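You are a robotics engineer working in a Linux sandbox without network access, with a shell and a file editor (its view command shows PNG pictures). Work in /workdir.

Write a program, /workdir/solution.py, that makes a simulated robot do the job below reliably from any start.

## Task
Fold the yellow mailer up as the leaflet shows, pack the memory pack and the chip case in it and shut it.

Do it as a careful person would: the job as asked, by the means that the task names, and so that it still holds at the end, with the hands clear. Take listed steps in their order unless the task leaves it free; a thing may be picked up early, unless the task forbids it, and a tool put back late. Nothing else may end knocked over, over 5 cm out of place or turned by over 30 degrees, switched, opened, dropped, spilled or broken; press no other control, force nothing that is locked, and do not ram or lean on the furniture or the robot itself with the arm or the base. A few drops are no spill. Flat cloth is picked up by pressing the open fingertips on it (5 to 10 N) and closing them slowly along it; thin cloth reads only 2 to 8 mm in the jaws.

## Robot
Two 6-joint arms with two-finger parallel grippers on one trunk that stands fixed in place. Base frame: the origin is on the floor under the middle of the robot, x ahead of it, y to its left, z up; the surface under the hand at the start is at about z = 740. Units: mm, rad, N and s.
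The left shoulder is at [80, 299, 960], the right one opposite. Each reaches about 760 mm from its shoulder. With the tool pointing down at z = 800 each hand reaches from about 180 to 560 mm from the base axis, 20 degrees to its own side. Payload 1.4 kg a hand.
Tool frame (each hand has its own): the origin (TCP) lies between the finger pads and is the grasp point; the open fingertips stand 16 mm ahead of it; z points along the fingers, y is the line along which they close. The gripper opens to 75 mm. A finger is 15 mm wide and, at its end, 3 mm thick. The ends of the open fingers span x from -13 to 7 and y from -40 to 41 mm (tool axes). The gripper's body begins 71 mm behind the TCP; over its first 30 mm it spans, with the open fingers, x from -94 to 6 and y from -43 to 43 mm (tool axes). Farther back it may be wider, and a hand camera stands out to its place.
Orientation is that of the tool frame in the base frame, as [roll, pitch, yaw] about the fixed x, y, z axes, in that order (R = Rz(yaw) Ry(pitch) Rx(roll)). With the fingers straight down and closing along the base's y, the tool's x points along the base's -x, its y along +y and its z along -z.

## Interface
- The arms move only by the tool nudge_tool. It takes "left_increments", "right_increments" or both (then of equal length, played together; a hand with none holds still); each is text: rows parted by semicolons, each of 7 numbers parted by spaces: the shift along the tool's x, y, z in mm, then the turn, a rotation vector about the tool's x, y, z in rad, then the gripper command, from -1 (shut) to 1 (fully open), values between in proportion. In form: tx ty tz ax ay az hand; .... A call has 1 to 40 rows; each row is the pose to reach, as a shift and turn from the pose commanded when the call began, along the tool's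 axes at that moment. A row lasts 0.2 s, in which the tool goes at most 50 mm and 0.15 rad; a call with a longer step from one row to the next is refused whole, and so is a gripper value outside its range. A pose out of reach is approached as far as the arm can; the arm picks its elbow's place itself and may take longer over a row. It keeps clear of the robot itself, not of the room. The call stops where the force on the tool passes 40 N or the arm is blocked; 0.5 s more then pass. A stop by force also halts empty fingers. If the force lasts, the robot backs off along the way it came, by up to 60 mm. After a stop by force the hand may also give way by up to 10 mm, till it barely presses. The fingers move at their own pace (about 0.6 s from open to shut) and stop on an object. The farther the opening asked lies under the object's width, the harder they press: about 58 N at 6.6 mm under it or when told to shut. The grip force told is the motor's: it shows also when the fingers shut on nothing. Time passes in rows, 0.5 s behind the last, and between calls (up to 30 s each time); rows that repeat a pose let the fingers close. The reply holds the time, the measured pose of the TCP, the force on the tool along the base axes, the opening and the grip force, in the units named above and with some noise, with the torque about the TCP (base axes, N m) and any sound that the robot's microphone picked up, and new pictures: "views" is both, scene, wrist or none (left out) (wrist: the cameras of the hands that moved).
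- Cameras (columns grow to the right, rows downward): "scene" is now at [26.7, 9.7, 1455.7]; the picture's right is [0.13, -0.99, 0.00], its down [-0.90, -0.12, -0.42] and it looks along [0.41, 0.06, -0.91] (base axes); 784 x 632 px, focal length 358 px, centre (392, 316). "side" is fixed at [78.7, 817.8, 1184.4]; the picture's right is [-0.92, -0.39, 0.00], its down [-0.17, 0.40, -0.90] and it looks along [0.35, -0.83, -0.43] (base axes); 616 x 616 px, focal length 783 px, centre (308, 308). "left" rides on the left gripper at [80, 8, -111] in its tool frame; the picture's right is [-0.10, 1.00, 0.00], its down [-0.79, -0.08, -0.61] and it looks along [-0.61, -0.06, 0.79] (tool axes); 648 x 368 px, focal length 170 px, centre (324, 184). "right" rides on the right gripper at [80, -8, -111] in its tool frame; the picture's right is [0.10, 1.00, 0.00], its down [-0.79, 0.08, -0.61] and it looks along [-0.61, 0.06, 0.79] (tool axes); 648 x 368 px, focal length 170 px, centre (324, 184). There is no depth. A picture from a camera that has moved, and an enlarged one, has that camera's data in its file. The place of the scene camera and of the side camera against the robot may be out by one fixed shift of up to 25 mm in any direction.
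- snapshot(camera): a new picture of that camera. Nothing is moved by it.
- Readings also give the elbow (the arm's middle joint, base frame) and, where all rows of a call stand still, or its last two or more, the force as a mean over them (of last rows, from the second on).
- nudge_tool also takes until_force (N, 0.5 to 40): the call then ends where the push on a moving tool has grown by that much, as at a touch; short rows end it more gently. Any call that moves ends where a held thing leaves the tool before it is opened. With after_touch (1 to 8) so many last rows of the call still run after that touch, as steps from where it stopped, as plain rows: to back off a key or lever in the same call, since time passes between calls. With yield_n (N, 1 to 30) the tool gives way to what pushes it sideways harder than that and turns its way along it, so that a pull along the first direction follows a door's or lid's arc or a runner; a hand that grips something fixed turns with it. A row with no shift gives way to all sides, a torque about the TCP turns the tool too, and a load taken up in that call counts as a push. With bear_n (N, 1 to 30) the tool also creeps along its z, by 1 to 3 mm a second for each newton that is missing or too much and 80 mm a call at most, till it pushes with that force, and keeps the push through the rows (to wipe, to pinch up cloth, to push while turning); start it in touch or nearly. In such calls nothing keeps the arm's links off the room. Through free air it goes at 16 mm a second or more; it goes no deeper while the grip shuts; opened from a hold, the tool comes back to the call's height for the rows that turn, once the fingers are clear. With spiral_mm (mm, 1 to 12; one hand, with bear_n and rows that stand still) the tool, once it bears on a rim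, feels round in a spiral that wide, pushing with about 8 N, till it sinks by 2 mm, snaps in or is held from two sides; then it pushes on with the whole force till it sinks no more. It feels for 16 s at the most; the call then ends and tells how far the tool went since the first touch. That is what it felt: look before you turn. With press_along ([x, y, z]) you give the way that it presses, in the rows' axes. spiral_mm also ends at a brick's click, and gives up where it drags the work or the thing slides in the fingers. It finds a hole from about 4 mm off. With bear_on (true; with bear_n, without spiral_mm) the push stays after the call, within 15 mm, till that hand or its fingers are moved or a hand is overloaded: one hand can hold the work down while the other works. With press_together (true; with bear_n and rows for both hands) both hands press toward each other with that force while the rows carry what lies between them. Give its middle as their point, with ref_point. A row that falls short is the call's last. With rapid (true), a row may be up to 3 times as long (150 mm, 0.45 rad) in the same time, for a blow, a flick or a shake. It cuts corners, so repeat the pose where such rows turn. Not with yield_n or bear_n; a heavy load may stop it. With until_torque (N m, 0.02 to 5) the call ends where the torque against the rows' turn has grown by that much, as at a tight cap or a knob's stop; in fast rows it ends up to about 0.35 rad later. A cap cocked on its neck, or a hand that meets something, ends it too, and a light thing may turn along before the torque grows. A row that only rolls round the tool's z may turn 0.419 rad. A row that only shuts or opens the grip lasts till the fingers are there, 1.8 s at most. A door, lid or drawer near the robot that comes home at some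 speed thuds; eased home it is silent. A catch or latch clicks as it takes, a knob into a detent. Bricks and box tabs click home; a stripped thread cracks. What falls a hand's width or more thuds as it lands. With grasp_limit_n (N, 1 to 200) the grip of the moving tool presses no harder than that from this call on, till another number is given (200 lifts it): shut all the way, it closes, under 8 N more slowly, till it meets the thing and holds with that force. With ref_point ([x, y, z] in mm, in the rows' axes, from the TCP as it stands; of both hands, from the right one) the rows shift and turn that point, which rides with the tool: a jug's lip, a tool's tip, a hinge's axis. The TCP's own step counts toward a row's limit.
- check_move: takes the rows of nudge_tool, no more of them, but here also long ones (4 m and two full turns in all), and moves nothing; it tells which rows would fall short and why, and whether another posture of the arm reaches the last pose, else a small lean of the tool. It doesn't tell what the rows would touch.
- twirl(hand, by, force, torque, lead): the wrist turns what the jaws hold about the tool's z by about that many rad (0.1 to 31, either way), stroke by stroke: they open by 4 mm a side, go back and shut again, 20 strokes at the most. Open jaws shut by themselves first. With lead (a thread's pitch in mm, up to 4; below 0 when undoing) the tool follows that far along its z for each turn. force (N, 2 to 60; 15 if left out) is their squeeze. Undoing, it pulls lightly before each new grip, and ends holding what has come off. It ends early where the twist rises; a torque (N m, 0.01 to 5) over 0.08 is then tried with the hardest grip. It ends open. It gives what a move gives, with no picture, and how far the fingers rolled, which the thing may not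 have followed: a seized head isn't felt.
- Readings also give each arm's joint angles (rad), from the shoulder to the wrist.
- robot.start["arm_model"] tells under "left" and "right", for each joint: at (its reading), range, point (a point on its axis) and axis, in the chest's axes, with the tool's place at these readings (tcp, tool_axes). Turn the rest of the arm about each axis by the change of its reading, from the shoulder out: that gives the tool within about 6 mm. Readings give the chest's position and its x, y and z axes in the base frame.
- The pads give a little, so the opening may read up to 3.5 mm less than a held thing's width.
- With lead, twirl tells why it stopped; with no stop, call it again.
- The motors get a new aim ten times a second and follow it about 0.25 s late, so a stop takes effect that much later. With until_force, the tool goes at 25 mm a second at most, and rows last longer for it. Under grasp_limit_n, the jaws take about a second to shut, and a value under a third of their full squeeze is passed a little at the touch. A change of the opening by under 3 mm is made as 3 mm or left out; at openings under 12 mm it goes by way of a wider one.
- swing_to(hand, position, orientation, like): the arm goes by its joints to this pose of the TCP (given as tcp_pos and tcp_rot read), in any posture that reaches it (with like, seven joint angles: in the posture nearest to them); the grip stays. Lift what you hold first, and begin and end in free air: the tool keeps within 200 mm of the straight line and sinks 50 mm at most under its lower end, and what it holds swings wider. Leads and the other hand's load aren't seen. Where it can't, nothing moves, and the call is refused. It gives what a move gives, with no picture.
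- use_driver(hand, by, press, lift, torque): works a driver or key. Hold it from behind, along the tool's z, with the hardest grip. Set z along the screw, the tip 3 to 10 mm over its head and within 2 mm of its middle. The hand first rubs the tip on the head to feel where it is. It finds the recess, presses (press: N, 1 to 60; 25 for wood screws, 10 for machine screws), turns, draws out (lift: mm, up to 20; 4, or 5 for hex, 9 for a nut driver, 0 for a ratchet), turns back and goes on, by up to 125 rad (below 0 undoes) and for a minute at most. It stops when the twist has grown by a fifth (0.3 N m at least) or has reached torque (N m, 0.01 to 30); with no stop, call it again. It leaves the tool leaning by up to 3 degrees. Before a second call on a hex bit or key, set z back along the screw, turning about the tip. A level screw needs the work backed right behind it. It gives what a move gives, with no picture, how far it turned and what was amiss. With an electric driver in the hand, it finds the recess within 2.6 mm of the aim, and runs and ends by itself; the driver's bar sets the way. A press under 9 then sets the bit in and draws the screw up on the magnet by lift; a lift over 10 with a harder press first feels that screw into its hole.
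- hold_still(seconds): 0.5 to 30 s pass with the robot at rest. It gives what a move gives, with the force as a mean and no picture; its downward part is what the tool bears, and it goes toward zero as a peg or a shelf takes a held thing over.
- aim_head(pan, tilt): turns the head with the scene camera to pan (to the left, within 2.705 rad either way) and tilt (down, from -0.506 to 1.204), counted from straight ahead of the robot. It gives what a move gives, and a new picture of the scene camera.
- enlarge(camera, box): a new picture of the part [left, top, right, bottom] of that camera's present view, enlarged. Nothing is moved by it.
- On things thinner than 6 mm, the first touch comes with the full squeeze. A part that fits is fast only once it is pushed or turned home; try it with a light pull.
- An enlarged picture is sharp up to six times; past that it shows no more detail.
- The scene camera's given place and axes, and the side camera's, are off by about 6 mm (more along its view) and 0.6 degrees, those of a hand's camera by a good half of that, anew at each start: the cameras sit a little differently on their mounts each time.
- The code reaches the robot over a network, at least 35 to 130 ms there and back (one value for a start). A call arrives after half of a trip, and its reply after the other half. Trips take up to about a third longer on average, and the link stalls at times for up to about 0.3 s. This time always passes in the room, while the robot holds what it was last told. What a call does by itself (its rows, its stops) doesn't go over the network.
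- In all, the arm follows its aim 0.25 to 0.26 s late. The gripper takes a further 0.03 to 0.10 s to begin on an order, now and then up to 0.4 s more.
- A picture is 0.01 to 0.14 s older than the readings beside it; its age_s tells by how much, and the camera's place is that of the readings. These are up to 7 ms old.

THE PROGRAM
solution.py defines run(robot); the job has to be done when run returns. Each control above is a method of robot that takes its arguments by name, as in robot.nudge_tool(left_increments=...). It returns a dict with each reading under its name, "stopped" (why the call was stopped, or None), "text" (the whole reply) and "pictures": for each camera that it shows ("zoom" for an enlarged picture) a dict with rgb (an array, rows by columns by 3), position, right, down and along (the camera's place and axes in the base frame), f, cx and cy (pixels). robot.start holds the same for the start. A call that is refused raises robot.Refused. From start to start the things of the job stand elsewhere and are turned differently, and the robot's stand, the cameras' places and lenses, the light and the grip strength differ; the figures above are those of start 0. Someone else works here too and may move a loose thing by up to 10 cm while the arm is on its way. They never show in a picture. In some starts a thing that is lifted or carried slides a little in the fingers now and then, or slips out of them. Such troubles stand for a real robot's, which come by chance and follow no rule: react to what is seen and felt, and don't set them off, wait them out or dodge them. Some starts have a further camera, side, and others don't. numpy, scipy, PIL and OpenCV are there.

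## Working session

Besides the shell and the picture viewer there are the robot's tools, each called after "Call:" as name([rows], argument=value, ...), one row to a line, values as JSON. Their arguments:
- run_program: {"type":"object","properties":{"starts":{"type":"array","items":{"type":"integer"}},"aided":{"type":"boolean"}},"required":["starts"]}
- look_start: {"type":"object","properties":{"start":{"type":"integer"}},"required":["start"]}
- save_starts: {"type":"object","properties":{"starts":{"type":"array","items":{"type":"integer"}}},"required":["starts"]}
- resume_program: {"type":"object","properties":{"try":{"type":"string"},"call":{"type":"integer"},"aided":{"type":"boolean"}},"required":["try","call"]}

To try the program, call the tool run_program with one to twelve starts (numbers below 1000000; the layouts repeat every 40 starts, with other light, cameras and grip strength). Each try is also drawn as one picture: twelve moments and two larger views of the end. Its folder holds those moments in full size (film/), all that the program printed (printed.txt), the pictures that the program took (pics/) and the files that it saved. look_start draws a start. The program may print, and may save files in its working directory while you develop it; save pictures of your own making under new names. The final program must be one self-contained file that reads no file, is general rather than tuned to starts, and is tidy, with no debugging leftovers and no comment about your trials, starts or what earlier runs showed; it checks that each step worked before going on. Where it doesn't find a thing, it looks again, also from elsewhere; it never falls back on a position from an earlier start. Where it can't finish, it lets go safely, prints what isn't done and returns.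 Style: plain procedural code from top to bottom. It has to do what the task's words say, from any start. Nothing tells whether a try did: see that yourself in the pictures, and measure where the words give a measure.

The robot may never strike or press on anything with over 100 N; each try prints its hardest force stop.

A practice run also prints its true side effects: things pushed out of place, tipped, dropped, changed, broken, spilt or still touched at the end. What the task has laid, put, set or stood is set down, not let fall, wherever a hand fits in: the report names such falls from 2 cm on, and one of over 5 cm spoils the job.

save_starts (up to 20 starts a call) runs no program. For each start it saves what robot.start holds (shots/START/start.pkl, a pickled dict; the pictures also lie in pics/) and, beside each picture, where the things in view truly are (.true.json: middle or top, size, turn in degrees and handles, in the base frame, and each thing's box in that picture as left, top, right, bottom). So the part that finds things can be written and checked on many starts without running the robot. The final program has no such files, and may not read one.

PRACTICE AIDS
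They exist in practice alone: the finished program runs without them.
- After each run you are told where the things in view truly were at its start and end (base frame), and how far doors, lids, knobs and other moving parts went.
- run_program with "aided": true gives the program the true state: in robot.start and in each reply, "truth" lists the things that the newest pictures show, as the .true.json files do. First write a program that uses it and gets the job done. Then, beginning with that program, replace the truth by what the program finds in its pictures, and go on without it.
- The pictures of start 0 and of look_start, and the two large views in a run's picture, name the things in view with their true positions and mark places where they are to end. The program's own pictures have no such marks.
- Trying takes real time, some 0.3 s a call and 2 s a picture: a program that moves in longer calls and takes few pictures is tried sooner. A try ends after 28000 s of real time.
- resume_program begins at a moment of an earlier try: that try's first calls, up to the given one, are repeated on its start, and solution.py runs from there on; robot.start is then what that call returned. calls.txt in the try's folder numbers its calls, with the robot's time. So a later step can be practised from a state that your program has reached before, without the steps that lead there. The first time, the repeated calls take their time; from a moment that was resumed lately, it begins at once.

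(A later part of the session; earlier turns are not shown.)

```bash
cd /workdir && cat src/b_model.py src/e_cal.py
```

```text
# ---------------------------------------------------------------- the mailer
# Mailer frame: origin in the middle of the floor, u to the right, v toward the lid, z up.

def both_halves(half):
    return half + [(-u, v) for u, v in half[::-1]]


def mailer_panels():
    """Each panel's parent, a point of its crease, the way it leads off from there and its flat outline."""
    panels = {
        "floor": (None, None, None, both_halves([(90.8, -51.5), (90.8, 51.5)])),
        "front": ("floor", (0, -51.5), (0, -1), both_halves([(0, -101), (7, -103.5), (10, -110.3), (87.5, -110.3), (87.5, -51.5)])),
        "back": ("floor", (0, 51.5), (0, 1), both_halves([(87.5, 51.5), (87.5, 110.6)])),
        "lid": ("back", (0, 110.6), (0, 1), both_halves([(79.2, 110.6), (79.2, 210.4)])),
        "tuck": ("lid", (0, 210.4), (0, 1), both_halves([(74.7, 210.4), (74.7, 240.6), (72.6, 250.2), (63.9, 259.3), (53.7, 262.2)]))}
    ear = [(87.5, 54.5), (130.3, 54.5), (134.4, 58.6), (134.4, 92.3), (109.5, 106.6), (87.5, 108.3)]
    flaps = {
        "front ear": ("front", 87.5, [(u, -v) for u, v in ear[::-1]]),
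        "back ear": ("back", 87.5, ear),
        "wing": ("lid", 79.2, [(79.2, 112.8), (87.9, 114.1), (97.1, 118.1), (107.5, 126.2), (118, 138), (129, 154.5),
                               (129, 185.4), (79.2, 202.9)]),
        "outer": ("floor", 90.8, [(90.8, -52.9), (149.8, -52.9), (149.8, 52.9), (90.8, 52.9)]),
        "top": ("outer", 149.8, [(149.8, -49), (156.5, -49), (156.5, 49), (149.8, 49)]),
        "inner": ("top", 156.5, [(156.5, -49), (212.9, -45.8), (212.9, -10), (216.5, -9), (216.5, 9), (212.9, 10),
                                 (212.9, 45.8), (156.5, 49)])}
    for hand, side in zip(HANDS, (-1, 1)):
        for name, (parent, u, outline) in flaps.items():
            panels[hand + " " + name] = (parent if parent in panels else hand + " " + parent, (side * u, 0), (side, 0),
                                         [(side * u, v) for u, v in outline[::side]])
    return panels


PANELS = mailer_panels()


def panel_poses(folds):
    """What carries each panel from the flat blank to its place at these folds (degrees), in the mailer frame."""
    poses = {}
    for name, (parent, point, way, _) in PANELS.items():
        poses[name] = np.eye(4) if parent is None else poses[parent] @ about(
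            np.array([*point, 0.0]), [way[1], -way[0], 0], np.radians(folds[name]))
    return poses


def free_edges():
    """Points along the free edges of the flat blank, and the way that each edge runs with the card on its left."""
    runs = [
        [(10, -110.3), (87.5, -110.3)],
        [(87.5, -108.3), (109.5, -106.6), (134.4, -92.3), (134.4, -58.6), (130.3, -54.5)],
        [(134, -52.9), (149.8, -52.9)], [(149.8, -49), (212.9, -45.8), (212.9, -10.5)],
        [(212.9, 10.5), (212.9, 45.8), (149.8, 49)], [(149.8, 52.9), (134, 52.9)],
        [(130.3, 54.5), (134.4, 58.6), (134.4, 92.3), (109.5, 106.6), (87.5, 108.3)],
        [(80, 112.8), (87.9, 114.1), (97.1, 118.1), (107.5, 126.2), (118, 138), (129, 154.5), (129, 185.4), (80, 202.9)],
        [(74.7, 210.4), (74.7, 240.6), (72.6, 250.2), (63.9, 259.3), (53.7, 262.2), (0, 262.2)],
        [(81.6, -10.8), (81.6, 10.8), (86.2, 10.8), (86.2, -10.8), (81.6, -10.8)]]
    points, tangents = [], []
    for corners in runs:
        for a, b in zip(np.array(corners), np.array(corners[1:])):
            count = max(1, int(np.linalg.norm(b - a) / 4))
            for side in (1, -1):
                for t in (np.arange(count) + 0.5) / count:
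                    points.append([*((a + t * (b - a)) * [side, 1]), CARD / 2])
                    tangents.append([*(unit(b - a) * [1, side]), 0])
    return np.array(points), np.array(tangents)


BLANK_POINTS, BLANK_TANGENTS = free_edges()


# ---------------------------------------------------------------- stances
# Stances are written in the mailer frame as for the right hand, and mirrored for the left.

U, V, UP = np.eye(3)
FRONT_CREASE, BACK_CREASE, SIDE_CREASE = -51.5 * V, 51.5 * V, 90.8 * U
WORK = flat_pose(380, 0, -90)       # where the mailer is folded
ASKEW = flat_pose(386, 0, -47.5)    # where both hands have room for the first fold


def ray(way, angle):
    """The level direction way, raised by this angle (degrees)."""
    return way * np.cos(np.radians(angle)) + UP * np.sin(np.radians(angle))


def bearing(angle):
    return U * np.cos(np.radians(angle)) + V * np.sin(np.radians(angle))


def leaning(lean, toward, camera):
    """The axes of a hand that leans from upright toward one bearing, with its camera toward another."""
    z = -ray(bearing(toward), 90 - lean)
    y = unit(np.cross(z, bearing(camera)))
    return np.c_[np.cross(y, z), y, z]


def stance(hand, point, axes, push=(0, 0, 0), jaws=0, finger=0, lever=(0, 0, 0), frame=None):
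    """With finger 1 or -1 that finger is on the point, not the middle; the push acts lever away from there."""
    frame = world["box"] if frame is None else frame
    pad = finger * jaws / 2 * axes[:, 1]
    T, force, moment = pose(point - pad, axes), np.array(push, float), np.cross(pad + lever, push)
    if hand == "left":
        T = np.diag([-1, 1, 1, 1]) @ T @ np.diag([1, -1, 1, 1])
        force, moment = force * [-1, 1, 1], moment * [1, -1, -1]
    return Stance(frame @ T, np.r_[frame[:3, :3] @ force, frame[:3, :3] @ moment], jaws)


def moved(hand, start, *shifts):
    """Stances without push that lie by these shifts off another."""
    shifts = [world["box"][:3, :3] @ (np.array(shift, float) * [SIDE[hand], 1, 1]) for shift in shifts]
    return [Stance(pose(shift) @ start.pose, NO_PUSH, start.jaws) for shift in shifts]


def rest(*hands):
    """Swing hands out to the sides, clear of the scene camera's view."""
    swing({hand: stance(hand, [480, -150, 190], leaning(0, 0, -90), frame=WORK) for hand in hands})


def approach(hand, target, *shifts):
    """Come from rest toward a stance, by way of places that lie by these shifts off it."""
    first, *others = moved(hand, target, *shifts)
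    swing({hand: first})
    if others:
        go(hand, others)


def leave(hand, *shifts):
    """Stop pushing and go back to rest, by way of places that lie by these shifts off the present one."""
    drop_trim(hand)
    go(hand, moved(hand, aim(hand), (0, 0, 0), *shifts))
    rest(hand)


# ---------------------------------------------------------------- calibration

VIEWS = [([120, -20, 130], 0, 0, -90), ([130, 20, 90], 25, 0, -30), ([120, -40, 80], 35, -70, -90),
         ([100, 60, 110], 20, -45, 0), ([150, -60, 70], 40, 0, -90), ([110, 110, 100], 30, -60, -120),
         ([150, 0, 60], 40, -70, 0), ([100, 0, 120], 15, 0, -140), ([100, 0, 70], 45, -30, -30)]
TOUCHES = [([120, 0, 1.4], 0, 0, -90), ([100, -20, 1.4], 30, -70, -90), ([110, 20, 1.4], 30, 0, -30)]


def fit_arm(arm):
    """Fit the arm's joint offsets, its base and its camera's mount to what it has seen and touched."""
    spread = np.r_[[0.06] * 6, [20] * 3, [0.01] * 3, [4] * 3, [0.007] * 3]

    def model(y):
        x = y * spread
        return dict(offsets=x[:6], base=twist(x[6:12]), mount=arm["bracket"] @ twist(x[12:]))

    def misfit(y):
        trial = {**arm, **model(y)}
        seen = [difference(T, tip_at(trial, q) @ trial["mount"]) * [1, 1, 1, 200, 200, 200]
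                for q, T in arm["sightings"]]
        felt = [2 * (tip_at(trial, q)[2, 3] - height) for q, height in arm["touches"]]
        return np.concatenate(seen + [felt, 0.6 * y])

    arm.update(model(least_squares(misfit, np.zeros(18), loss="soft_l1", f_scale=1.5).x))


def sight_blank(hand):
    """Measure the true pose of the hand's camera against the flat blank, and add it to the arm's calibration."""
    arm = arms[hand]
    picture = snapshot(hand)
    camera = tip(hand) @ arm["mount"]
    to_camera = None
    if arm["sightings"]:
        to_camera = fit_blank(picture, inverse(camera) @ world["box"], (14, 10, 6, 4, 3, 2))
    if to_camera is None:
        to_camera = fit_blank(picture, inverse(camera) @ search_blank(picture, camera))
    if to_camera is not None:
        arm["sightings"].append((arm["q"], world["box"] @ inverse(to_camera)))
        fit_arm(arm)


def sight_from(views):
    """Calibrate both arms from these views of the blank, which has to lie still meanwhile."""
    for _ in range(3):
        box, counts = world["box"], {hand: len(arms[hand]["sightings"]) for hand in HANDS}
        frame = flat_pose(np.clip(box[0, 3], 370, 400), 0.5 * box[1, 3], -90)
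        for point, *lean in views:
            swing({hand: stance(hand, point, leaning(*lean), frame=frame) for hand in HANDS})
            wait(0.5)
            for hand in HANDS:
                sight_blank(hand)
        rest(*HANDS)
        look()
        if not close(box, world["box"], 2.5, 1):
            for hand, arm in arms.items():
                del arm["sightings"][counts[hand]:]
                fit_arm(arm)
        elif all(len(arms[hand]["sightings"]) > counts[hand] + len(views) / 2 for hand in HANDS):
            return
    raise Trouble("the hand cameras do not make out the mailer")


def centre_world():
    """Shift all that is known so that it agrees with the arms' readings, which tell where the robot stands."""
    errors = [(joint_chain(arm, q)[0] @ TIP - tip_at(arm, q))[:2, 3]
              for arm in arms.values() for q, _ in arm["sightings"]]
    shift = pose([*np.mean(errors, 0), 0])
    world.update(box=shift @ world["box"], camera=shift @ world["camera"])
    for arm in arms.values():
        arm["sightings"] = [(q, shift @ T) for q, T in arm["sightings"]]
        fit_arm(arm)


def touch_blank():
    """Calibrate the height of the fingertips by touching the blank."""
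    for point, *lean in TOUCHES:
        down = {hand: stance(hand, point, leaning(*lean), -4 * UP, frame=WORK) for hand in HANDS}
        swing({hand: moved(hand, down[hand], (0, 0, 50))[0] for hand in HANDS})
        move({hand: moved(hand, down[hand], (0, 0, 12)) for hand in HANDS})
        move({hand: moved(hand, down[hand], (0, 0, 0)) + [down[hand]] for hand in HANDS}, 30)
        for hand, arm in arms.items():
            lowest_corner = np.abs(tip(hand)[2, :2]) @ [4, 2.5]
            arm["touches"].append((arm["q"], TABLE_Z + CARD + lowest_corner - 0.2))
        move({hand: moved(hand, down[hand], (0, 0, 0), (0, 0, 50)) for hand in HANDS})
    rest(*HANDS)
    for arm in arms.values():
        fit_arm(arm)
```

```bash
cd /workdir && cat src/f_steps.py src/g_run.py
```

```text
# ---------------------------------------------------------------- moving the mailer

FAR_LIMIT = 625    # the leaflet stands behind this
FLAP_SPOTS = [(u, 0, 1.4) for u in (-185, -150, 150, 185)]
BLANK_SPOTS = FLAP_SPOTS + [(u, v, 1.4) for u, v in both_halves(
    [(55, -80), (120, 0), (50, 0), (55, 81), (50, 135), (50, 185), (35, 235)])]


def ease(hand, T):
    """How far (rad) the arm stays from its limits at this pose; below zero where it cannot get there."""
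    arm = arms[hand]
    q = joints_for(arm, T)
    if q is None or (T @ arm["mount"])[0, 3] < 200:    # nearer, the camera would meet the robot's base plate
        return -1
    return min(*(q - arm["range"][:, 0]), *(arm["range"][:, 1] - q), q[2] - 0.3)


def drag_pose(hand, point):
    """A hand with shut fingers on this point, leaning the more toward its shoulder the farther out that is."""
    way = np.array([80, -300 * SIDE[hand], point[2]]) - point
    lean = np.interp(np.linalg.norm(way), [310, 400, 520], [0, 10, 28])
    toward = np.degrees(np.arctan2(way[1], way[0])) + 25 * SIDE[hand]
    return pose(point, leaning(lean, toward, -SIDE[hand] * np.interp(point[0], [250, 380], [100, 170])))


def drag_spots(goal, spots):
    """The spots for the left and the right hand from which the blank is best dragged to this goal, or None."""
    tracks = np.array([carry(blend(world["box"], goal, t), spots) for t in (0, 0.5, 1)])
    usable = {hand: [i for i in range(len(spots)) if tracks[:, i, 0].min() > world["near limit"]
                     and all(ease(hand, drag_pose(hand, point)) > 0.35 for point in tracks[::2, i])] for hand in HANDS}
    pairs = []
    for i in usable["left"]:
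        for j in usable["right"]:
            xs, apart = tracks[:, [i, j], 0], tracks[:, i, 1] - tracks[:, j, 1]
            room = np.min(apart - np.interp(xs, [250, 380], [150, 88]).sum(1))
            if room > 0:
                pairs.append((min(room, 80) - 0.4 * np.abs(xs - 400).max(), i, j))
    return dict(zip(HANDS, (spots[i] for i in max(pairs)[1:]))) if pairs else None


def drag(target, spots):
    """Press the blank with a finger of each hand and slide it toward a pose, as far as one stroke goes."""
    start = world["box"]
    for share in (1, 0.7, 0.5, 0.35, 0.2):
        goal = blend(start, target, share)
        if share < 1:
            goal[0, 3] -= max(0, carry(goal, BLANK_POINTS)[:, 0].max() - FAR_LIMIT)
        chosen = drag_spots(goal, spots) if close(start, goal, 170, 46) else None
        if chosen:
            break
    else:
        raise Trouble("the mailer lies out of reach")
    ways, press = {}, np.r_[-12 * UP, 0, 0, 0]
    for hand, spot in chosen.items():
        track = [carry(blend(start, goal, t), spot) for t in (0, 0.1, 0.55, 1)]
        ways[hand] = [Stance(drag_pose(hand, track[0]), press, 0)]
        for a, b in zip(track, track[1:]):
            ways[hand].append(Stance(drag_pose(hand, b), press + np.r_[7 * (b - a) / (np.linalg.norm(b - a) + 0.1), 0, 0, 0], 0))
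    swing({hand: moved(hand, ways[hand][0], (0, 0, 70))[0] for hand in HANDS})
    move({hand: moved(hand, ways[hand][0], (0, 0, 14)) for hand in HANDS})
    move({hand: moved(hand, ways[hand][0], (0, 0, 0)) + ways[hand][:1] for hand in HANDS}, 30)
    move({hand: ways[hand][1:] for hand in HANDS}, 50)
    follow({hand: ways[hand][-1:] * 2 for hand in HANDS})
    relax(*HANDS)
    move({hand: moved(hand, aim(hand), (0, 0, 0), (0, 0, 70)) for hand in HANDS})
    rest(*HANDS)


def front_pinch(hand, jaws, force=0):
    angle = world["folds"]["front"]
    axes = spin(np.radians(90 - angle) * U) @ leaning(40, 0, 0)
    return stance(hand, 30 * U + FRONT_CREASE + 44 * ray(-V, angle), axes, -force * UP, jaws)


def hold_front(hand):
    """Take the mailer by its front wall, slide it to where it is folded and hold it down there."""
    above = front_pinch(hand, 36).pose @ pose([0, 0, -42])
    approach(hand, Stance(above, NO_PUSH, 36), (115, 0, 40), (0, 0, 0))
    settle(hand)
    go(hand, [front_pinch(hand, 36)], 60)
    grip(hand, 0)
    if arms[hand]["gap"] < 0.5:
        raise Trouble("the front wall was missed")
    world["box"] = WORK
    follow({hand: [front_pinch(hand, 0, 0.5)]})
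    drop_trim(hand)


def let_go_front(hand):
    go(hand, [aim(hand)], 60)
    grip(hand, 26)
    go(hand, [Stance(aim(hand).pose @ pose([0, 0, -42]), NO_PUSH, 26)])
    leave(hand, (115, 0, 40))


def bring_back():
    """Put the mailer back where it is folded."""
    hand = max(HANDS, key=lambda hand: ease(hand, front_pinch(hand, 0).pose))
    hold_front(hand)
    let_go_front(hand)


# ---------------------------------------------------------------- front and back wall

def pin(hand, point, axes, force, *shifts):
    """Hold the card down on the table with shut fingers."""
    down = stance(hand, point, axes, -force * UP)
    approach(hand, down, *shifts, (0, 0, 9))
    go(hand, moved(hand, down, (0, 0, 0)) + [down], 30)


def pin_flap(hand):
    pin(hand, [140, -12, 1.4], leaning(28, 0, -90), 18, (20, 0, 70))


def lift_floor():
    """With the back wall pinned, tip the floor up by a finger pad pressed against the front edge."""
    def pinning(*push):
        return stance("left", [-6, 94, 1.4], leaning(28, 45, -36), push)

    def pad(point, push):
        return stance("right", point + 24 * U - 1.4 * UP, leaning(5, -90, 0), push, jaws=60, finger=1)

    def edge(angle, inward, upward):
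        push = -inward * (ray(-V, angle + min(4, angle / 3.75)) + 0.04 * U) + upward * ray(-V, angle + 90)
        return pad(BACK_CREASE + 161.8 * ray(-V, angle), push)

    down = dict(left=pinning(0, 0, -16), right=pad(-117 * V, -3 * UP))
    swing({hand: moved(hand, down[hand], (0, 0, 60))[0] for hand in HANDS})
    move({hand: moved(hand, down[hand], (0, 0, 9)) for hand in HANDS})
    move({hand: moved(hand, down[hand], (0, 0, 0)) + [down[hand]] for hand in HANDS}, 30)
    move(dict(left=[pinning(0, -4, -16)], right=[edge(0, 10, -3)]), 30)
    go("right", [edge(0, 10, 0), edge(5, 10, 0.8), edge(10, 10, 1.6), edge(15, 10, 2.2), edge(25, 10, 2.2),
                 edge(35, 9, 2), edge(45, 8, 1.8)], 70)
    back = [edge(35, 5, 1), edge(25, 2, 0), edge(22, 0, 0)]
    move(dict(left=[down["left"]], right=back + moved("right", back[-1], (0, -15, 0))), 70)


def start_walls():
    """Break the creases of the front and the back wall, and set the mailer down square to the robot."""
    def pinch(floor, wall, along=38, push=(0, 0, 0), lever=(0, 0, 0), jaws=0):
        point = 45 * U + BACK_CREASE + 103 * ray(-V, floor) + along * ray(-V, wall)
        return stance("right", point, leaning(90 - wall, -90, 0), push, jaws, lever=lever)

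    lift_floor()
    go("right", moved("right", pinch(16, 38, jaws=OPEN), (0, -25, 35), (0, -25, -5), (0, 0, 0)))
    grip("right", 0)
    if arms["right"]["gap"] < 0.5:
        raise Trouble("the front wall was missed")
    go("right", [pinch(floor, wall, push=2.1 * ray(-V, floor + 90))
                 for floor, wall in ((30, 40), (45, 46), (60, 54), (76, 68), (88, 80))], 60)
    wait(2)
    go("right", [pinch(76, 72, push=2.1 * ray(-V, 166)), pinch(62, 64, push=2.1 * ray(-V, 152)), pinch(52, 60)], 60)
    go("left", moved("left", aim("left"), (0, 0, 0), (15, 0, 25), (110, 10, 110)))
    go("right", [pinch(floor, wall, push=-2.9 * UP, lever=-103 * ray(-V, floor) - 38 * ray(-V, wall))
                 for floor, wall in ((40, 62), (28, 66), (16, 74), (8, 80), (1, 90))], 60)
    rest("left")
    start, way = world["box"], []
    for share in (0.25, 0.5, 0.75, 1):
        world["box"] = blend(start, WORK, share)
        way.append(pinch(1, 90))
    go("right", way + [pinch(0, 90, push=-UP), pinch(0, 75), pinch(0, 58, push=-UP)], 80)
    grip("right", 40)
    go("right", [pinch(0, 58, along=80, jaws=40)])
    leave("right", (120, 0, 30))


def overfold_back(hand):
    """Lift the lid by the tuck flap's edge and push the back wall far past upright, so that it springs back to it."""
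    def behind(angle, u, along, off, lean=45, toward=12, force=0):
        point = u * U + BACK_CREASE + along * ray(V, angle) + off * ray(V, angle - 90)
        return stance(hand, point, leaning(lean, toward, -90), force * ray(V, angle + 90))

    now = max(42, world["folds"]["back"] + 2)
    approach(hand, behind(now, 150, 172, 32, 62, -15), (30, -70, 30), (0, 0, 0))
    go(hand, [behind(now, 58, 172, 32, 62, -15)], 80)
    push = [(55, 58, 172, 20, 62, -15, 1), (70, 56, 168, 15, 60, -10, 1.1), (85, 52, 152, 9, 54, 3, 1.2),
            (100, 44, 125, 7, 48, 10, 1.5), (115, 40, 76, 6, 42, 12, 2.2), (128, 34, 43, 5, 32, 12, 3.6)]
    go(hand, [behind(*step) for step in push if step[0] > now], 60)
    go(hand, [behind(138, 30, 44, 4.5, 24, force=6), behind(150, 30, 45, 4.5, 22, force=16)], 40)
    wait(5)
    go(hand, [behind(138, 30, 48, 5, 24, force=3), behind(125, 36, 60, 7, 35), behind(112, 40, 85, 8), behind(100, 40, 105, 8),
              behind(84, 50, 112, 10, toward=0), behind(84, 160, 112, 10, toward=-5)], 60)
    leave(hand, (50, -100, 20))


def front_wall_stance(hand, angle, u, force=0):
    point = u * U + FRONT_CREASE + np.interp(angle, [120, 150], [48, 52]) * ray(-V, angle) + 4.5 * ray(-V, angle - 90)
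    return stance(hand, point, leaning(20, -10, 0), force * ray(-V, angle + 90))


def overfold_front(hand):
    """Push the front wall far past upright, so that it springs back to upright."""
    now = world["folds"]["front"]
    approach(hand, front_wall_stance(hand, now - 16, 22), (130, 0, 90), (0, 0, 60), (0, 0, 0))
    push = [(55, 0), (75, 1), (90, 2), (105, 3), (120, 3.5), (135, 4), (150, 16)]
    go(hand, [front_wall_stance(hand, angle, 22, force) for angle, force in push if angle > now], 60)
    wait(4)
    go(hand, [front_wall_stance(hand, angle, 22, force) for angle, force in ((135, 2), (120, 0), (100, 0), (80, 0), (68, 0))], 60)
    leave(hand, (0, 0, 50), (150, 0, 70))


def raise_walls():
    pin_flap("left")
    if world["folds"]["back"] < 74:
        overfold_back("right")
    if world["folds"]["front"] < 74:
        overfold_front("right")
    leave("left", (20, 0, 70))


def square_walls(hand):
    """Push the front and the back wall fully upright, where the friction of their creases keeps them."""
    def behind(angle, force=0):
        point = 76 * U + BACK_CREASE + 32 * ray(V, angle) + 6 * ray(V, angle - 90)
        return stance(hand, point, leaning(58, 8, -90), force * ray(V, angle + 90))

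    pin_flap(OTHER[hand])
    approach(hand, behind(48), (100, -50, 60), (55, 0, 10), (0, 0, 0))
    go(hand, [behind(60), behind(75, 0.7), behind(90, 1.2), behind(95, 1.5), behind(95, 1.5)], 60)
    go(hand, [behind(75)] + moved(hand, behind(70), (60, 0, 10), (70, -90, 70)))
    go(hand, moved(hand, front_wall_stance(hand, 48, 55), (0, 0, 45), (0, 0, 0)))
    go(hand, [front_wall_stance(hand, angle, 55, force)
              for angle, force in ((60, 0), (75, 0.4), (90, 0.9), (95, 1.2), (95, 1.2), (70, 0))], 60)
    leave(hand, (0, 0, 45), (130, 20, 60))
    leave(OTHER[hand], (20, 0, 70))


# ---------------------------------------------------------------- ears

def ear_stance(hand, wall, angle, height, axes, force, off):
    """A finger behind an ear of the front or back wall that is folded by this angle."""
    way, rise = dict(front=-V, back=V)[wall], min(80, world["folds"][wall])
    c, s = np.cos(np.radians(angle)), np.sin(np.radians(angle))
    along, normal = c * U + s * ray(way, rise + 90), c * ray(way, rise + 90) - s * U
    point = 87.5 * U + 51.5 * way + height * ray(way, rise) + 34 * along - off * normal
    return stance(hand, point, axes, force * normal)


def fold_front_ear(hand):
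    def ear(angle, force=0, off=6):
        toward = np.interp(angle, [0, 60, 120], [-28, -12, 0])
        return ear_stance(hand, "front", angle, 18, leaning(46, toward, toward / 2), force, off)

    before = ear(-7, off=18)
    approach(hand, before, (30, 0, 70), (0, 0, 15))
    go(hand, moved(hand, before, (0, 0, 5)) + [ear(angle, 1.1) for angle in (*range(0, 151, 15), 160)], 60)
    wait(3)
    go(hand, [ear(angle) for angle in (140, 120, 100, 82)], 80)
    leave(hand, (50, 0, 20), (90, 0, 70))


def fold_back_ear(hand):
    """The first stroke comes from behind the ear, the second from the front of the wall."""
    def first(angle, force=0, off=6):
        return ear_stance(hand, "back", angle, 22, leaning(55, np.interp(angle, [30, 100], [0, -20]), -95), force, off)

    def second(angle, force=0, off=6):
        axes = leaning(np.interp(angle, [110, 160], [46, 38]), np.interp(angle, [110, 160], [-32, -50]), -18)
        return ear_stance(hand, "back", angle, 22, axes, force, off)

    approach(hand, first(-15, off=26), (70, -60, 60), (45, 0, 10), (0, 0, 0))
    go(hand, [first(angle, 1.1) for angle in range(0, 106, 15)], 60)
    go(hand, [first(80), first(50)] + moved(hand, first(50), (45, -10, 10))
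       + moved(hand, second(40, off=12), (45, -10, 10), (0, 0, 0)))
    go(hand, [second(angle, 1) for angle in (*range(60, 151, 15), 160)], 60)
    wait(3)
    go(hand, [second(angle) for angle in (140, 120, 100, 82)], 80)
    leave(hand, (50, 0, 20), (90, -20, 70))


def fold_ears(hand):
    pin_flap(OTHER[hand])
    if world["folds"][hand + " front ear"] < 78:
        fold_front_ear(hand)
    if world["folds"][hand + " back ear"] < 78:
        fold_back_ear(hand)
    leave(OTHER[hand], (20, 0, 70))


# ---------------------------------------------------------------- side walls

def lift_flaps():
    """Squeeze the ends of the two side flaps toward each other and take them up, so that they stay off the table."""
    def edge(hand, angle, inward, upward):
        push = -inward * ray(U, angle + min(4, angle / 3.75)) + upward * ray(U, angle + 90)
        point = SIDE_CREASE + 125 * ray(U, angle) - 1.4 * UP
        return stance(hand, point, leaning(8 + angle / 5, 0, -90), push, jaws=50, finger=-1)

    down = {hand: stance(hand, [225, 0, -1.4], leaning(8, 0, -90), -3 * UP, jaws=50, finger=-1) for hand in HANDS}
    swing({hand: moved(hand, down[hand], (0, 0, 60))[0] for hand in HANDS})
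    move({hand: moved(hand, down[hand], (0, 0, 10)) for hand in HANDS})
    move({hand: moved(hand, down[hand], (0, 0, 0)) + [down[hand], edge(hand, 0, 6, -3)] for hand in HANDS}, 30)
    steps = [(0, 6, 0), (5, 6, 0.4), (10, 6, 0.8), (15, 6, 1.2), (25, 5.5, 1.5), (38, 4.5, 1.5)]
    move({hand: [edge(hand, *step) for step in steps] for hand in HANDS}, 70)
    move({hand: [edge(hand, 28, 3, 0.5), edge(hand, 18, 1, 0)]
          + moved(hand, edge(hand, 15, 0, 0), (0, 0, 0), (20, 0, 0), (30, 0, 50)) for hand in HANDS}, 70)
    rest(*HANDS)


def roll_wall(hand):
    """Raise a side flap, roll its inner wall over the ears and stroke it down till its tab is in the slot."""
    def under(angle, force=0):
        point = SIDE_CREASE + 108 * ray(U, angle) + 5 * ray(U, angle - 90) - 12 * V
        axes = leaning(np.interp(angle, [10, 90], [52, 38]), np.interp(angle, [10, 90], [-5, -36]), -100)
        return stance(hand, point, axes, force * ray(U, angle + 90))

    def over(angle, along, force, jaws, down=0):
        off = np.interp(angle, [90, 130, 240], [8, 5, 4])
        point = np.array([87.5, -14, 59]) + along * ray(U, angle) + off * ray(U, angle - 90)
        axes = leaning(np.interp(angle, [90, 170], [38, 32]), np.interp(angle, [90, 135, 180], [-40, -70, -88]),
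                       np.interp(angle, [90, 200], [-100, -90]))
        return stance(hand, point, axes, force * ray(U, angle + 90) - down * UP, jaws, finger=1)

    def astride(height, jaws, *push):
        return stance(hand, [87.4, -5, height], leaning(31, -90, -90), push or (0, 0, 0), jaws)

    if world["folds"][hand + " top"] + world["folds"][hand + " inner"] > 60:
        raise Trouble("the wall has sprung open")
    pin(OTHER[hand], [36, -13, 1.4], leaning(29, -44, -53), 13, (170, -30, 130), (30, -15, 110), (10, -5, 60))
    approach(hand, under(6), (55, 0, 50), (35, 0, 6))
    go(hand, [under(8)] + [under(angle, 1.5) for angle in (20, 35, 50, 65, 80)], 60)
    follow({hand: [over(100, 42, 1.5, 0), over(120, 42, 2.6, 14), over(140, 40, 3.2, 32), over(160, 37, 4, 52),
                   over(180, 33, 4.5, 56), over(200, 31, 4.5, 52, 1), over(220, 32, 4, 44, 2)]})
    drop_trim(hand)
    go(hand, [astride(18, 40)], 50)
    grip(hand, 10)
    go(hand, [astride(5, 10, 2, 0, -4)], 20)
    go(hand, [astride(7, 10)], 40)
    grip(hand, 35)
    leave(hand, (0, -10, 75), (120, -10, 90))
    leave(OTHER[hand], (5, 0, 30), (15, -10, 80), (200, -30, 130))


def press_wall(hand):
    """Press a rolled side wall down by its top till it clicks."""
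    def top(force):
        return stance(hand, [84.5, -10, 61], leaning(0, 0, -8), -force * UP)

    approach(hand, top(0), (90, 0, 50), (0, 0, 25), (0, 0, 8))
    settle(hand)
    go(hand, [top(0), top(22), top(22)], 30)
    leave(hand, (0, 0, 20), (120, 0, 60))


# ---------------------------------------------------------------- packing

def grasp_on(item, lean):
    """The pose of the fingertips in the frame of an item that they hold."""
    return pose([item["along"], 0, 3 + 0.08 * abs(lean)], leaning(lean, 0, 0))


def raised(T, height, jaws):
    return Stance(pose(height * UP) @ T, NO_PUSH, jaws)


def best_grasp(item, where, leans):
    """The item's frame and the grasp on it that suit the arm best; None if there are none."""
    options = [(where @ twist([0, 0, 0, 0, 0, flip]), grasp_on(item, lean), abs(lean))
               for flip in (0, np.pi) for lean in leans]
    scores = [min(0.5, *(ease(item["hand"], pose(height * UP) @ frame @ grasp) for height in (0, 85))) - lean / 1000
              for frame, grasp, lean in options]
    return options[np.argmax(scores)][:2] if max(scores) > 0.1 else None


def pick_up(name, where, leans):
    """Take an item by its sides and lift it a little; gives the grasp."""
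    item = ITEMS[name]
    hand = item["hand"]
    for _ in range(4):
        choice = best_grasp(item, where, leans)
        if choice is None:
            raise Trouble("the %s lies out of reach" % name)
        frame, grasp = choice
        swing({hand: raised(frame @ grasp, 70, OPEN)})
        go(hand, [raised(frame @ grasp, 35, OPEN)])
        where = see_item_from(hand, name, 60)
        if where is not None and np.linalg.norm(where[:3, 3] - frame[:3, 3]) < 15:
            break
        leave(hand, (0, 0, 35))
        where = find_item(name)
    else:
        raise Trouble("the %s does not lie still" % name)
    T = nearest_turn(where, frame) @ grasp
    go(hand, [raised(T, 20, OPEN)])
    settle(hand)
    go(hand, [raised(T, 0, OPEN)], 40)
    grip(hand, 0, force=30)
    go(hand, [raised(T, 18, 0)], 60)
    check_hold(name)
    return grasp


def nearest_turn(where, like):
    """Of an item's two frames, the one that is turned most like another."""
    return where if where[:3, 0] @ like[:3, 0] > 0 else where @ twist([0, 0, 0, 0, 0, np.pi])


def check_hold(name):
    item = ITEMS[name]
    if abs(arms[item["hand"]]["gap"] - item["size"][1] + 1.5) > 5:
        raise Trouble("the %s is not in the hand" % name)


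def set_down(name, T):
    hand = ITEMS[name]["hand"]
    settle(hand)
    go(hand, [raised(T, 0, 0), Stance(T, np.r_[-1.5 * UP, 0, 0, 0], 0)], 20)
    go(hand, [raised(T, 0, 0)])
    grip(hand, ITEMS[name]["size"][1] + 8)


def in_the_way(name, where):
    """Whether an item lies where the blank will pass or the hands will work."""
    length, width, _ = ITEMS[name]["size"]
    corners = carry(where, [(x * length / 2, y * width / 2, 0) for x in (-1, 0, 1) for y in (-1, 1)])
    swept = np.vstack([carry(blend(world["box"], ASKEW, t), BLANK_POINTS) for t in np.linspace(0, 1, 6)])
    nearest = np.linalg.norm(corners[:, None, :2] - swept[:, :2], axis=2).min()
    return np.abs(corners[:, 1]).min() < 265 or (world["folds"]["back"] < 20 and nearest < 12)


def park(name, where):
    """Put an item where it is out of the way and easy to take."""
    hand = ITEMS[name]["hand"]
    for y in (370, 410, 450, 480):
        spot = flat_pose(410, -y * SIDE[hand], 180, height=0)
        if not in_the_way(name, spot):
            break
    grasp = pick_up(name, where, (0, 15, -15, 30, -30))
    go(hand, [raised(spot @ grasp, 18, 0), raised(spot @ grasp, 7, 0)])
    check_hold(name)
    set_down(name, spot @ grasp)
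    leave(hand, (0, 0, 70))


def pack(name):
    """Put an item in its place in the mailer; the hand leans forward to clear the lid."""
    item = ITEMS[name]
    hand = item["hand"]
    where = find_item(name)
    if best_grasp(item, where, [item["lean"]]) is None:
        park(name, where)
        where = find_item(name)
    grasp = pick_up(name, where, [item["lean"]])
    tilt = np.radians(item["tilt"])
    place = pose(item["place"] + item["size"][1] / 2 * np.sin(tilt) * UP,
                 spin(tilt * U) @ spin(np.radians(item["turn"]) * UP))
    end = Stance(world["box"] @ place @ grasp, NO_PUSH, 0)
    rim = 66 - item["place"][2]
    go(hand, moved(hand, aim(hand), (0, 0, 30)))
    swing({hand: moved(hand, end, (190, -20, rim))[0]})
    go(hand, moved(hand, end, (0, -20, rim)))
    check_hold(name)
    settle(hand)
    go(hand, moved(hand, end, (0, -16, rim - 28), (0, -3, 7)), 80)
    set_down(name, end.pose)
    leave(hand, (0, -3, 12), (0, -16, 45), (0, -20, 70), (220, -40, 100))


# ---------------------------------------------------------------- wings, tuck flap and lid

LID_CREASE = np.array([0, 51.5, 59.1])


def fold_wing(hand):
    """The first push breaks the crease; it is low on the wing, and the lid gives way to it a little."""
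    def wing(angle, force=0, off=4):
        toward = np.interp(angle, [0, 90, 150], [0, -3, -22])
        give, height = np.interp(angle, [0, 15, 60], [0, 7, 0]), np.interp(angle, [45, 90], [101, 110])
        point = np.array([79.2, 52 - give, height]) + 39 * bearing(-angle) - off * bearing(-angle - 90)
        return stance(hand, point, leaning(50, toward, toward), force * bearing(-angle - 90))

    hold_front(OTHER[hand])
    go(OTHER[hand], [front_pinch(OTHER[hand], 0, 7)], 40)
    approach(hand, wing(0, off=14), (100, -30, 10), (45, 0, 5), (0, 0, 0))
    push = [(0, 0), (8, 3), (15, 6), (30, 5), (45, 3.5)] + [(angle, 2.5) for angle in (*range(60, 136, 15), 150)]
    go(hand, [wing(*step) for step in push], 60)
    wait(4)
    go(hand, [wing(angle) for angle in (135, 115, 95, 80)], 80)
    leave(hand, (80, 0, 10))
    let_go_front(OTHER[hand])


def fold_tuck(hand):
    """Pinch the tuck flap and bend it forward."""
    def pinch(lid, angle, along=33, force=0, jaws=0):
        point = LID_CREASE + 99.8 * ray(-V, 90 - lid) + along * ray(-V, 90 - angle) + 25 * U
        return stance(hand, point, spin(np.radians(angle) * U) @ leaning(22, 0, 0), force * (0.1 * V - 0.9 * UP), jaws)

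    lid = world["folds"]["back"] + world["folds"]["lid"] - 90
    now = lid + world["folds"]["tuck"]
    approach(hand, pinch(lid, now, 80, jaws=60), (110, -20, -10))
    go(hand, moved(hand, pinch(lid, now, 70, jaws=60), (20, 0, 0)) + [pinch(lid, now, jaws=60)])
    settle(hand)
    grip(hand, 0)
    if arms[hand]["gap"] < 0.5:
        raise Trouble("the tuck flap was missed")
    go(hand, [pinch(8, angle, force=5) for angle in (max(now, 10), 25, 45, 65, 80) if angle >= now], 60)
    wait(3)
    go(hand, [pinch(8, 66, force=3), pinch(8, 50)], 60)
    grip(hand, 40)
    go(hand, [pinch(8, 50, 75, jaws=40)])
    leave(hand, (130, -10, 0))


def shut_lid(hand):
    """With open jaws astride the tuck crease, bend the flap in, bring the lid down and press it home."""
    def astride(lid, tuck, along, forward, down, jaws=None, tilt=0):
        ridge = LID_CREASE + 99.8 * ray(-V, 90 - lid) + 1.4 / np.cos(np.radians(tuck / 2)) * ray(-V, 180 - lid - tuck / 2)
        slope, bend = np.radians([lid - tilt, lid - tilt + tuck])
        jaws = jaws or along * np.cos(bend) * (np.tan(bend) - np.tan(slope))
        point = ridge + along * ray(-V, 90 - lid - tuck) + 15 * U + jaws / 2 * ray(V, tilt) + 1.5 * ray(-V, 90 - tilt)
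        return stance(hand, point, spin(np.radians(tilt) * U) @ leaning(22, 0, 0), forward * V - down * UP, jaws)

    def on_lid(lid, force, tilt=0):
        point = LID_CREASE + 70 * ray(-V, 90 - lid) + 1.4 * ray(V, lid) + 15 * U - 21 * ray(V, tilt) + 1.5 * ray(-V, 90 - tilt)
        return stance(hand, point, spin(np.radians(tilt) * U) @ leaning(22, 0, 0), -force * ray(V, lid), 42)

    approach(hand, astride(5, 42, 33, 0, 0, 38), (130, -10, 10), (30, -10, 25), (0, 0, 10))
    follow({hand: [astride(6, 50, 33, 0.3, 1, 38), astride(9, 65, 33, 1, 3, 38), astride(12, 85, 33, 2, 4.5, 38),
                   astride(14, 102, 33, 2.3, 5, 38), astride(16, 117, 33, 1.5, 4.5), astride(16, 117, 33, 1.5, 4.5)]})
    wait(4)
    drop_trim(hand)
    follow({hand: [astride(lid, 116, 29, 0, down, tilt=lid - 30)
                   for lid, down in ((31, 5), (40, 4.5), (49, 4), (57, 4), (64, 4), (69, 4))]})
    go(hand, [on_lid(69, 2.5, 25), on_lid(70, 2.5, 10), on_lid(80, 4)], 50)
    drop_trim(hand)
    go(hand, [on_lid(90, 8)], 40)
    wait(6)
    leave(hand, (20, 0, 50), (150, 0, 80))


# ---------------------------------------------------------------- the job

def withdraw():
    """Let go of whatever the hands hold or touch and bring them back to rest."""
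    relax(*HANDS)
    for hand, arm in arms.items():
        go(hand, [aim(hand)])
        if arm["gap"] > 0.5:
            grip(hand, min(OPEN, arm["gap"] + 25))
    for hand in sorted(HANDS, key=lambda hand: -tip(hand)[2, 3]):
        here = aim(hand)
        height = here.pose[2, 3] - TABLE_Z
        if abs(here.pose[1, 3]) < 400 or height < 120:
            clear = here._replace(pose=here.pose @ pose([0, 0, -60]))
            for way in ([clear] + moved(hand, clear, (0, 0, max(0, 70 - height)), (130, 0, max(0, 70 - height))), [clear]):
                try:
                    go(hand, way, 80)
                    break
                except Trouble:
                    relax(hand)
        rest(hand)


def attempt(what, step, done, handled=(), tries=3):
    """Do a step, which handles these creases, and look at the outcome, till it is done."""
    world["doing"] = what
    for _ in range(tries):
        try:
            if world["folds"]["front"] > 35 and not close(world["box"], WORK, 10, 3):
                bring_back()
                look()
            step()
        except Trouble as trouble:
            print("While trying to %s: %s." % (what, trouble))
            withdraw()
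        look(*handled)
        if done():
            return
    raise Trouble("it did not work in %d tries" % tries)


def folded(least, *names):
    return lambda: all(world["folds"][name] >= least for name in names)


def flap_end_height(hand):
    return carry(panel_poses(world["folds"])[hand + " inner"], [213 * SIDE[hand], 0, 0])[2]


def is_askew():
    return close(world["box"], ASKEW, 10, 4)


def get_ready():
    """Find the blank, calibrate the arms on it and bring it to where it is first folded."""
    world["doing"] = "find the mailer and calibrate the arms"
    rest(*HANDS)
    find_blank()
    sight_from(VIEWS[:4])
    centre_world()
    # Pressing is safe where the blank shows that there is table.
    world["near limit"] = np.clip(carry(world["box"], BLANK_POINTS)[:, 0].min() + 55, 240, 325)
    for name in ITEMS:
        if in_the_way(name, find_item(name)):
            attempt("put the %s aside" % name, lambda: park(name, find_item(name)),
                    lambda: not in_the_way(name, find_item(name)))
    if not is_askew():
        attempt("slide the mailer to the middle", lambda: drag(ASKEW, BLANK_SPOTS), is_askew, tries=9)
    sight_from(VIEWS[4:] + VIEWS[:2])
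    touch_blank()
    look()


def is_rolled(hand):
    folds = world["folds"]
    return folds[hand + " outer"] > 80 and folds[hand + " top"] + folds[hand + " inner"] > 145


def fold_tray():
    walls = ["front", "back"]
    ears = {hand: [hand + " front ear", hand + " back ear"] for hand in HANDS}
    flaps = {hand: [hand + " outer", hand + " top", hand + " inner"] for hand in HANDS}
    attempt("lift the front and the back wall", start_walls, folded(25, *walls), walls)
    attempt("raise the front and the back wall", raise_walls, folded(72, *walls), walls + ears["left"] + ears["right"])
    for hand in ("right", "left"):
        attempt("fold in the %s ears" % hand, lambda: fold_ears(hand), folded(76, *ears[hand]), walls + ears[hand])
    attempt("set the front and the back wall upright", lambda: square_walls("left"), folded(79, *walls), walls)
    attempt("lift the side flaps", lift_flaps, lambda: min(map(flap_end_height, HANDS)) > 12, flaps["left"] + flaps["right"])
    for hand in HANDS:
        clicks = world["clicks"]
        attempt("roll the %s side wall" % hand, lambda: roll_wall(hand), lambda: is_rolled(hand), walls + flaps[hand])
        attempt("latch the %s side wall" % hand, lambda: press_wall(hand),
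                lambda: world["clicks"] > clicks and is_rolled(hand), flaps[hand])


def fill_and_shut():
    for name in ITEMS:
        attempt("pack the %s" % name, lambda: pack(name), lambda: is_packed(name), tries=4)
    for hand in ("right", "left"):
        attempt("fold the %s wing" % hand, lambda: fold_wing(hand), folded(78, hand + " wing"), ["lid", hand + " wing"])
    attempt("fold the tuck flap", lambda: fold_tuck("right"), folded(28, "tuck"), ["lid", "tuck"])
    attempt("shut the lid", lambda: shut_lid("right"), folded(82, "lid"), ["lid", "tuck"], tries=1)


def run(robot):
    set_up_arms(robot)
    try:
        get_ready()
        fold_tray()
        fill_and_shut()
    except (Trouble, robot.Refused) as trouble:
        print("Not done: could not %s, nor what comes after it: %s." % (world["doing"], trouble))
        withdraw()
        return
    print("The mailer is folded, packed and shut.")
```

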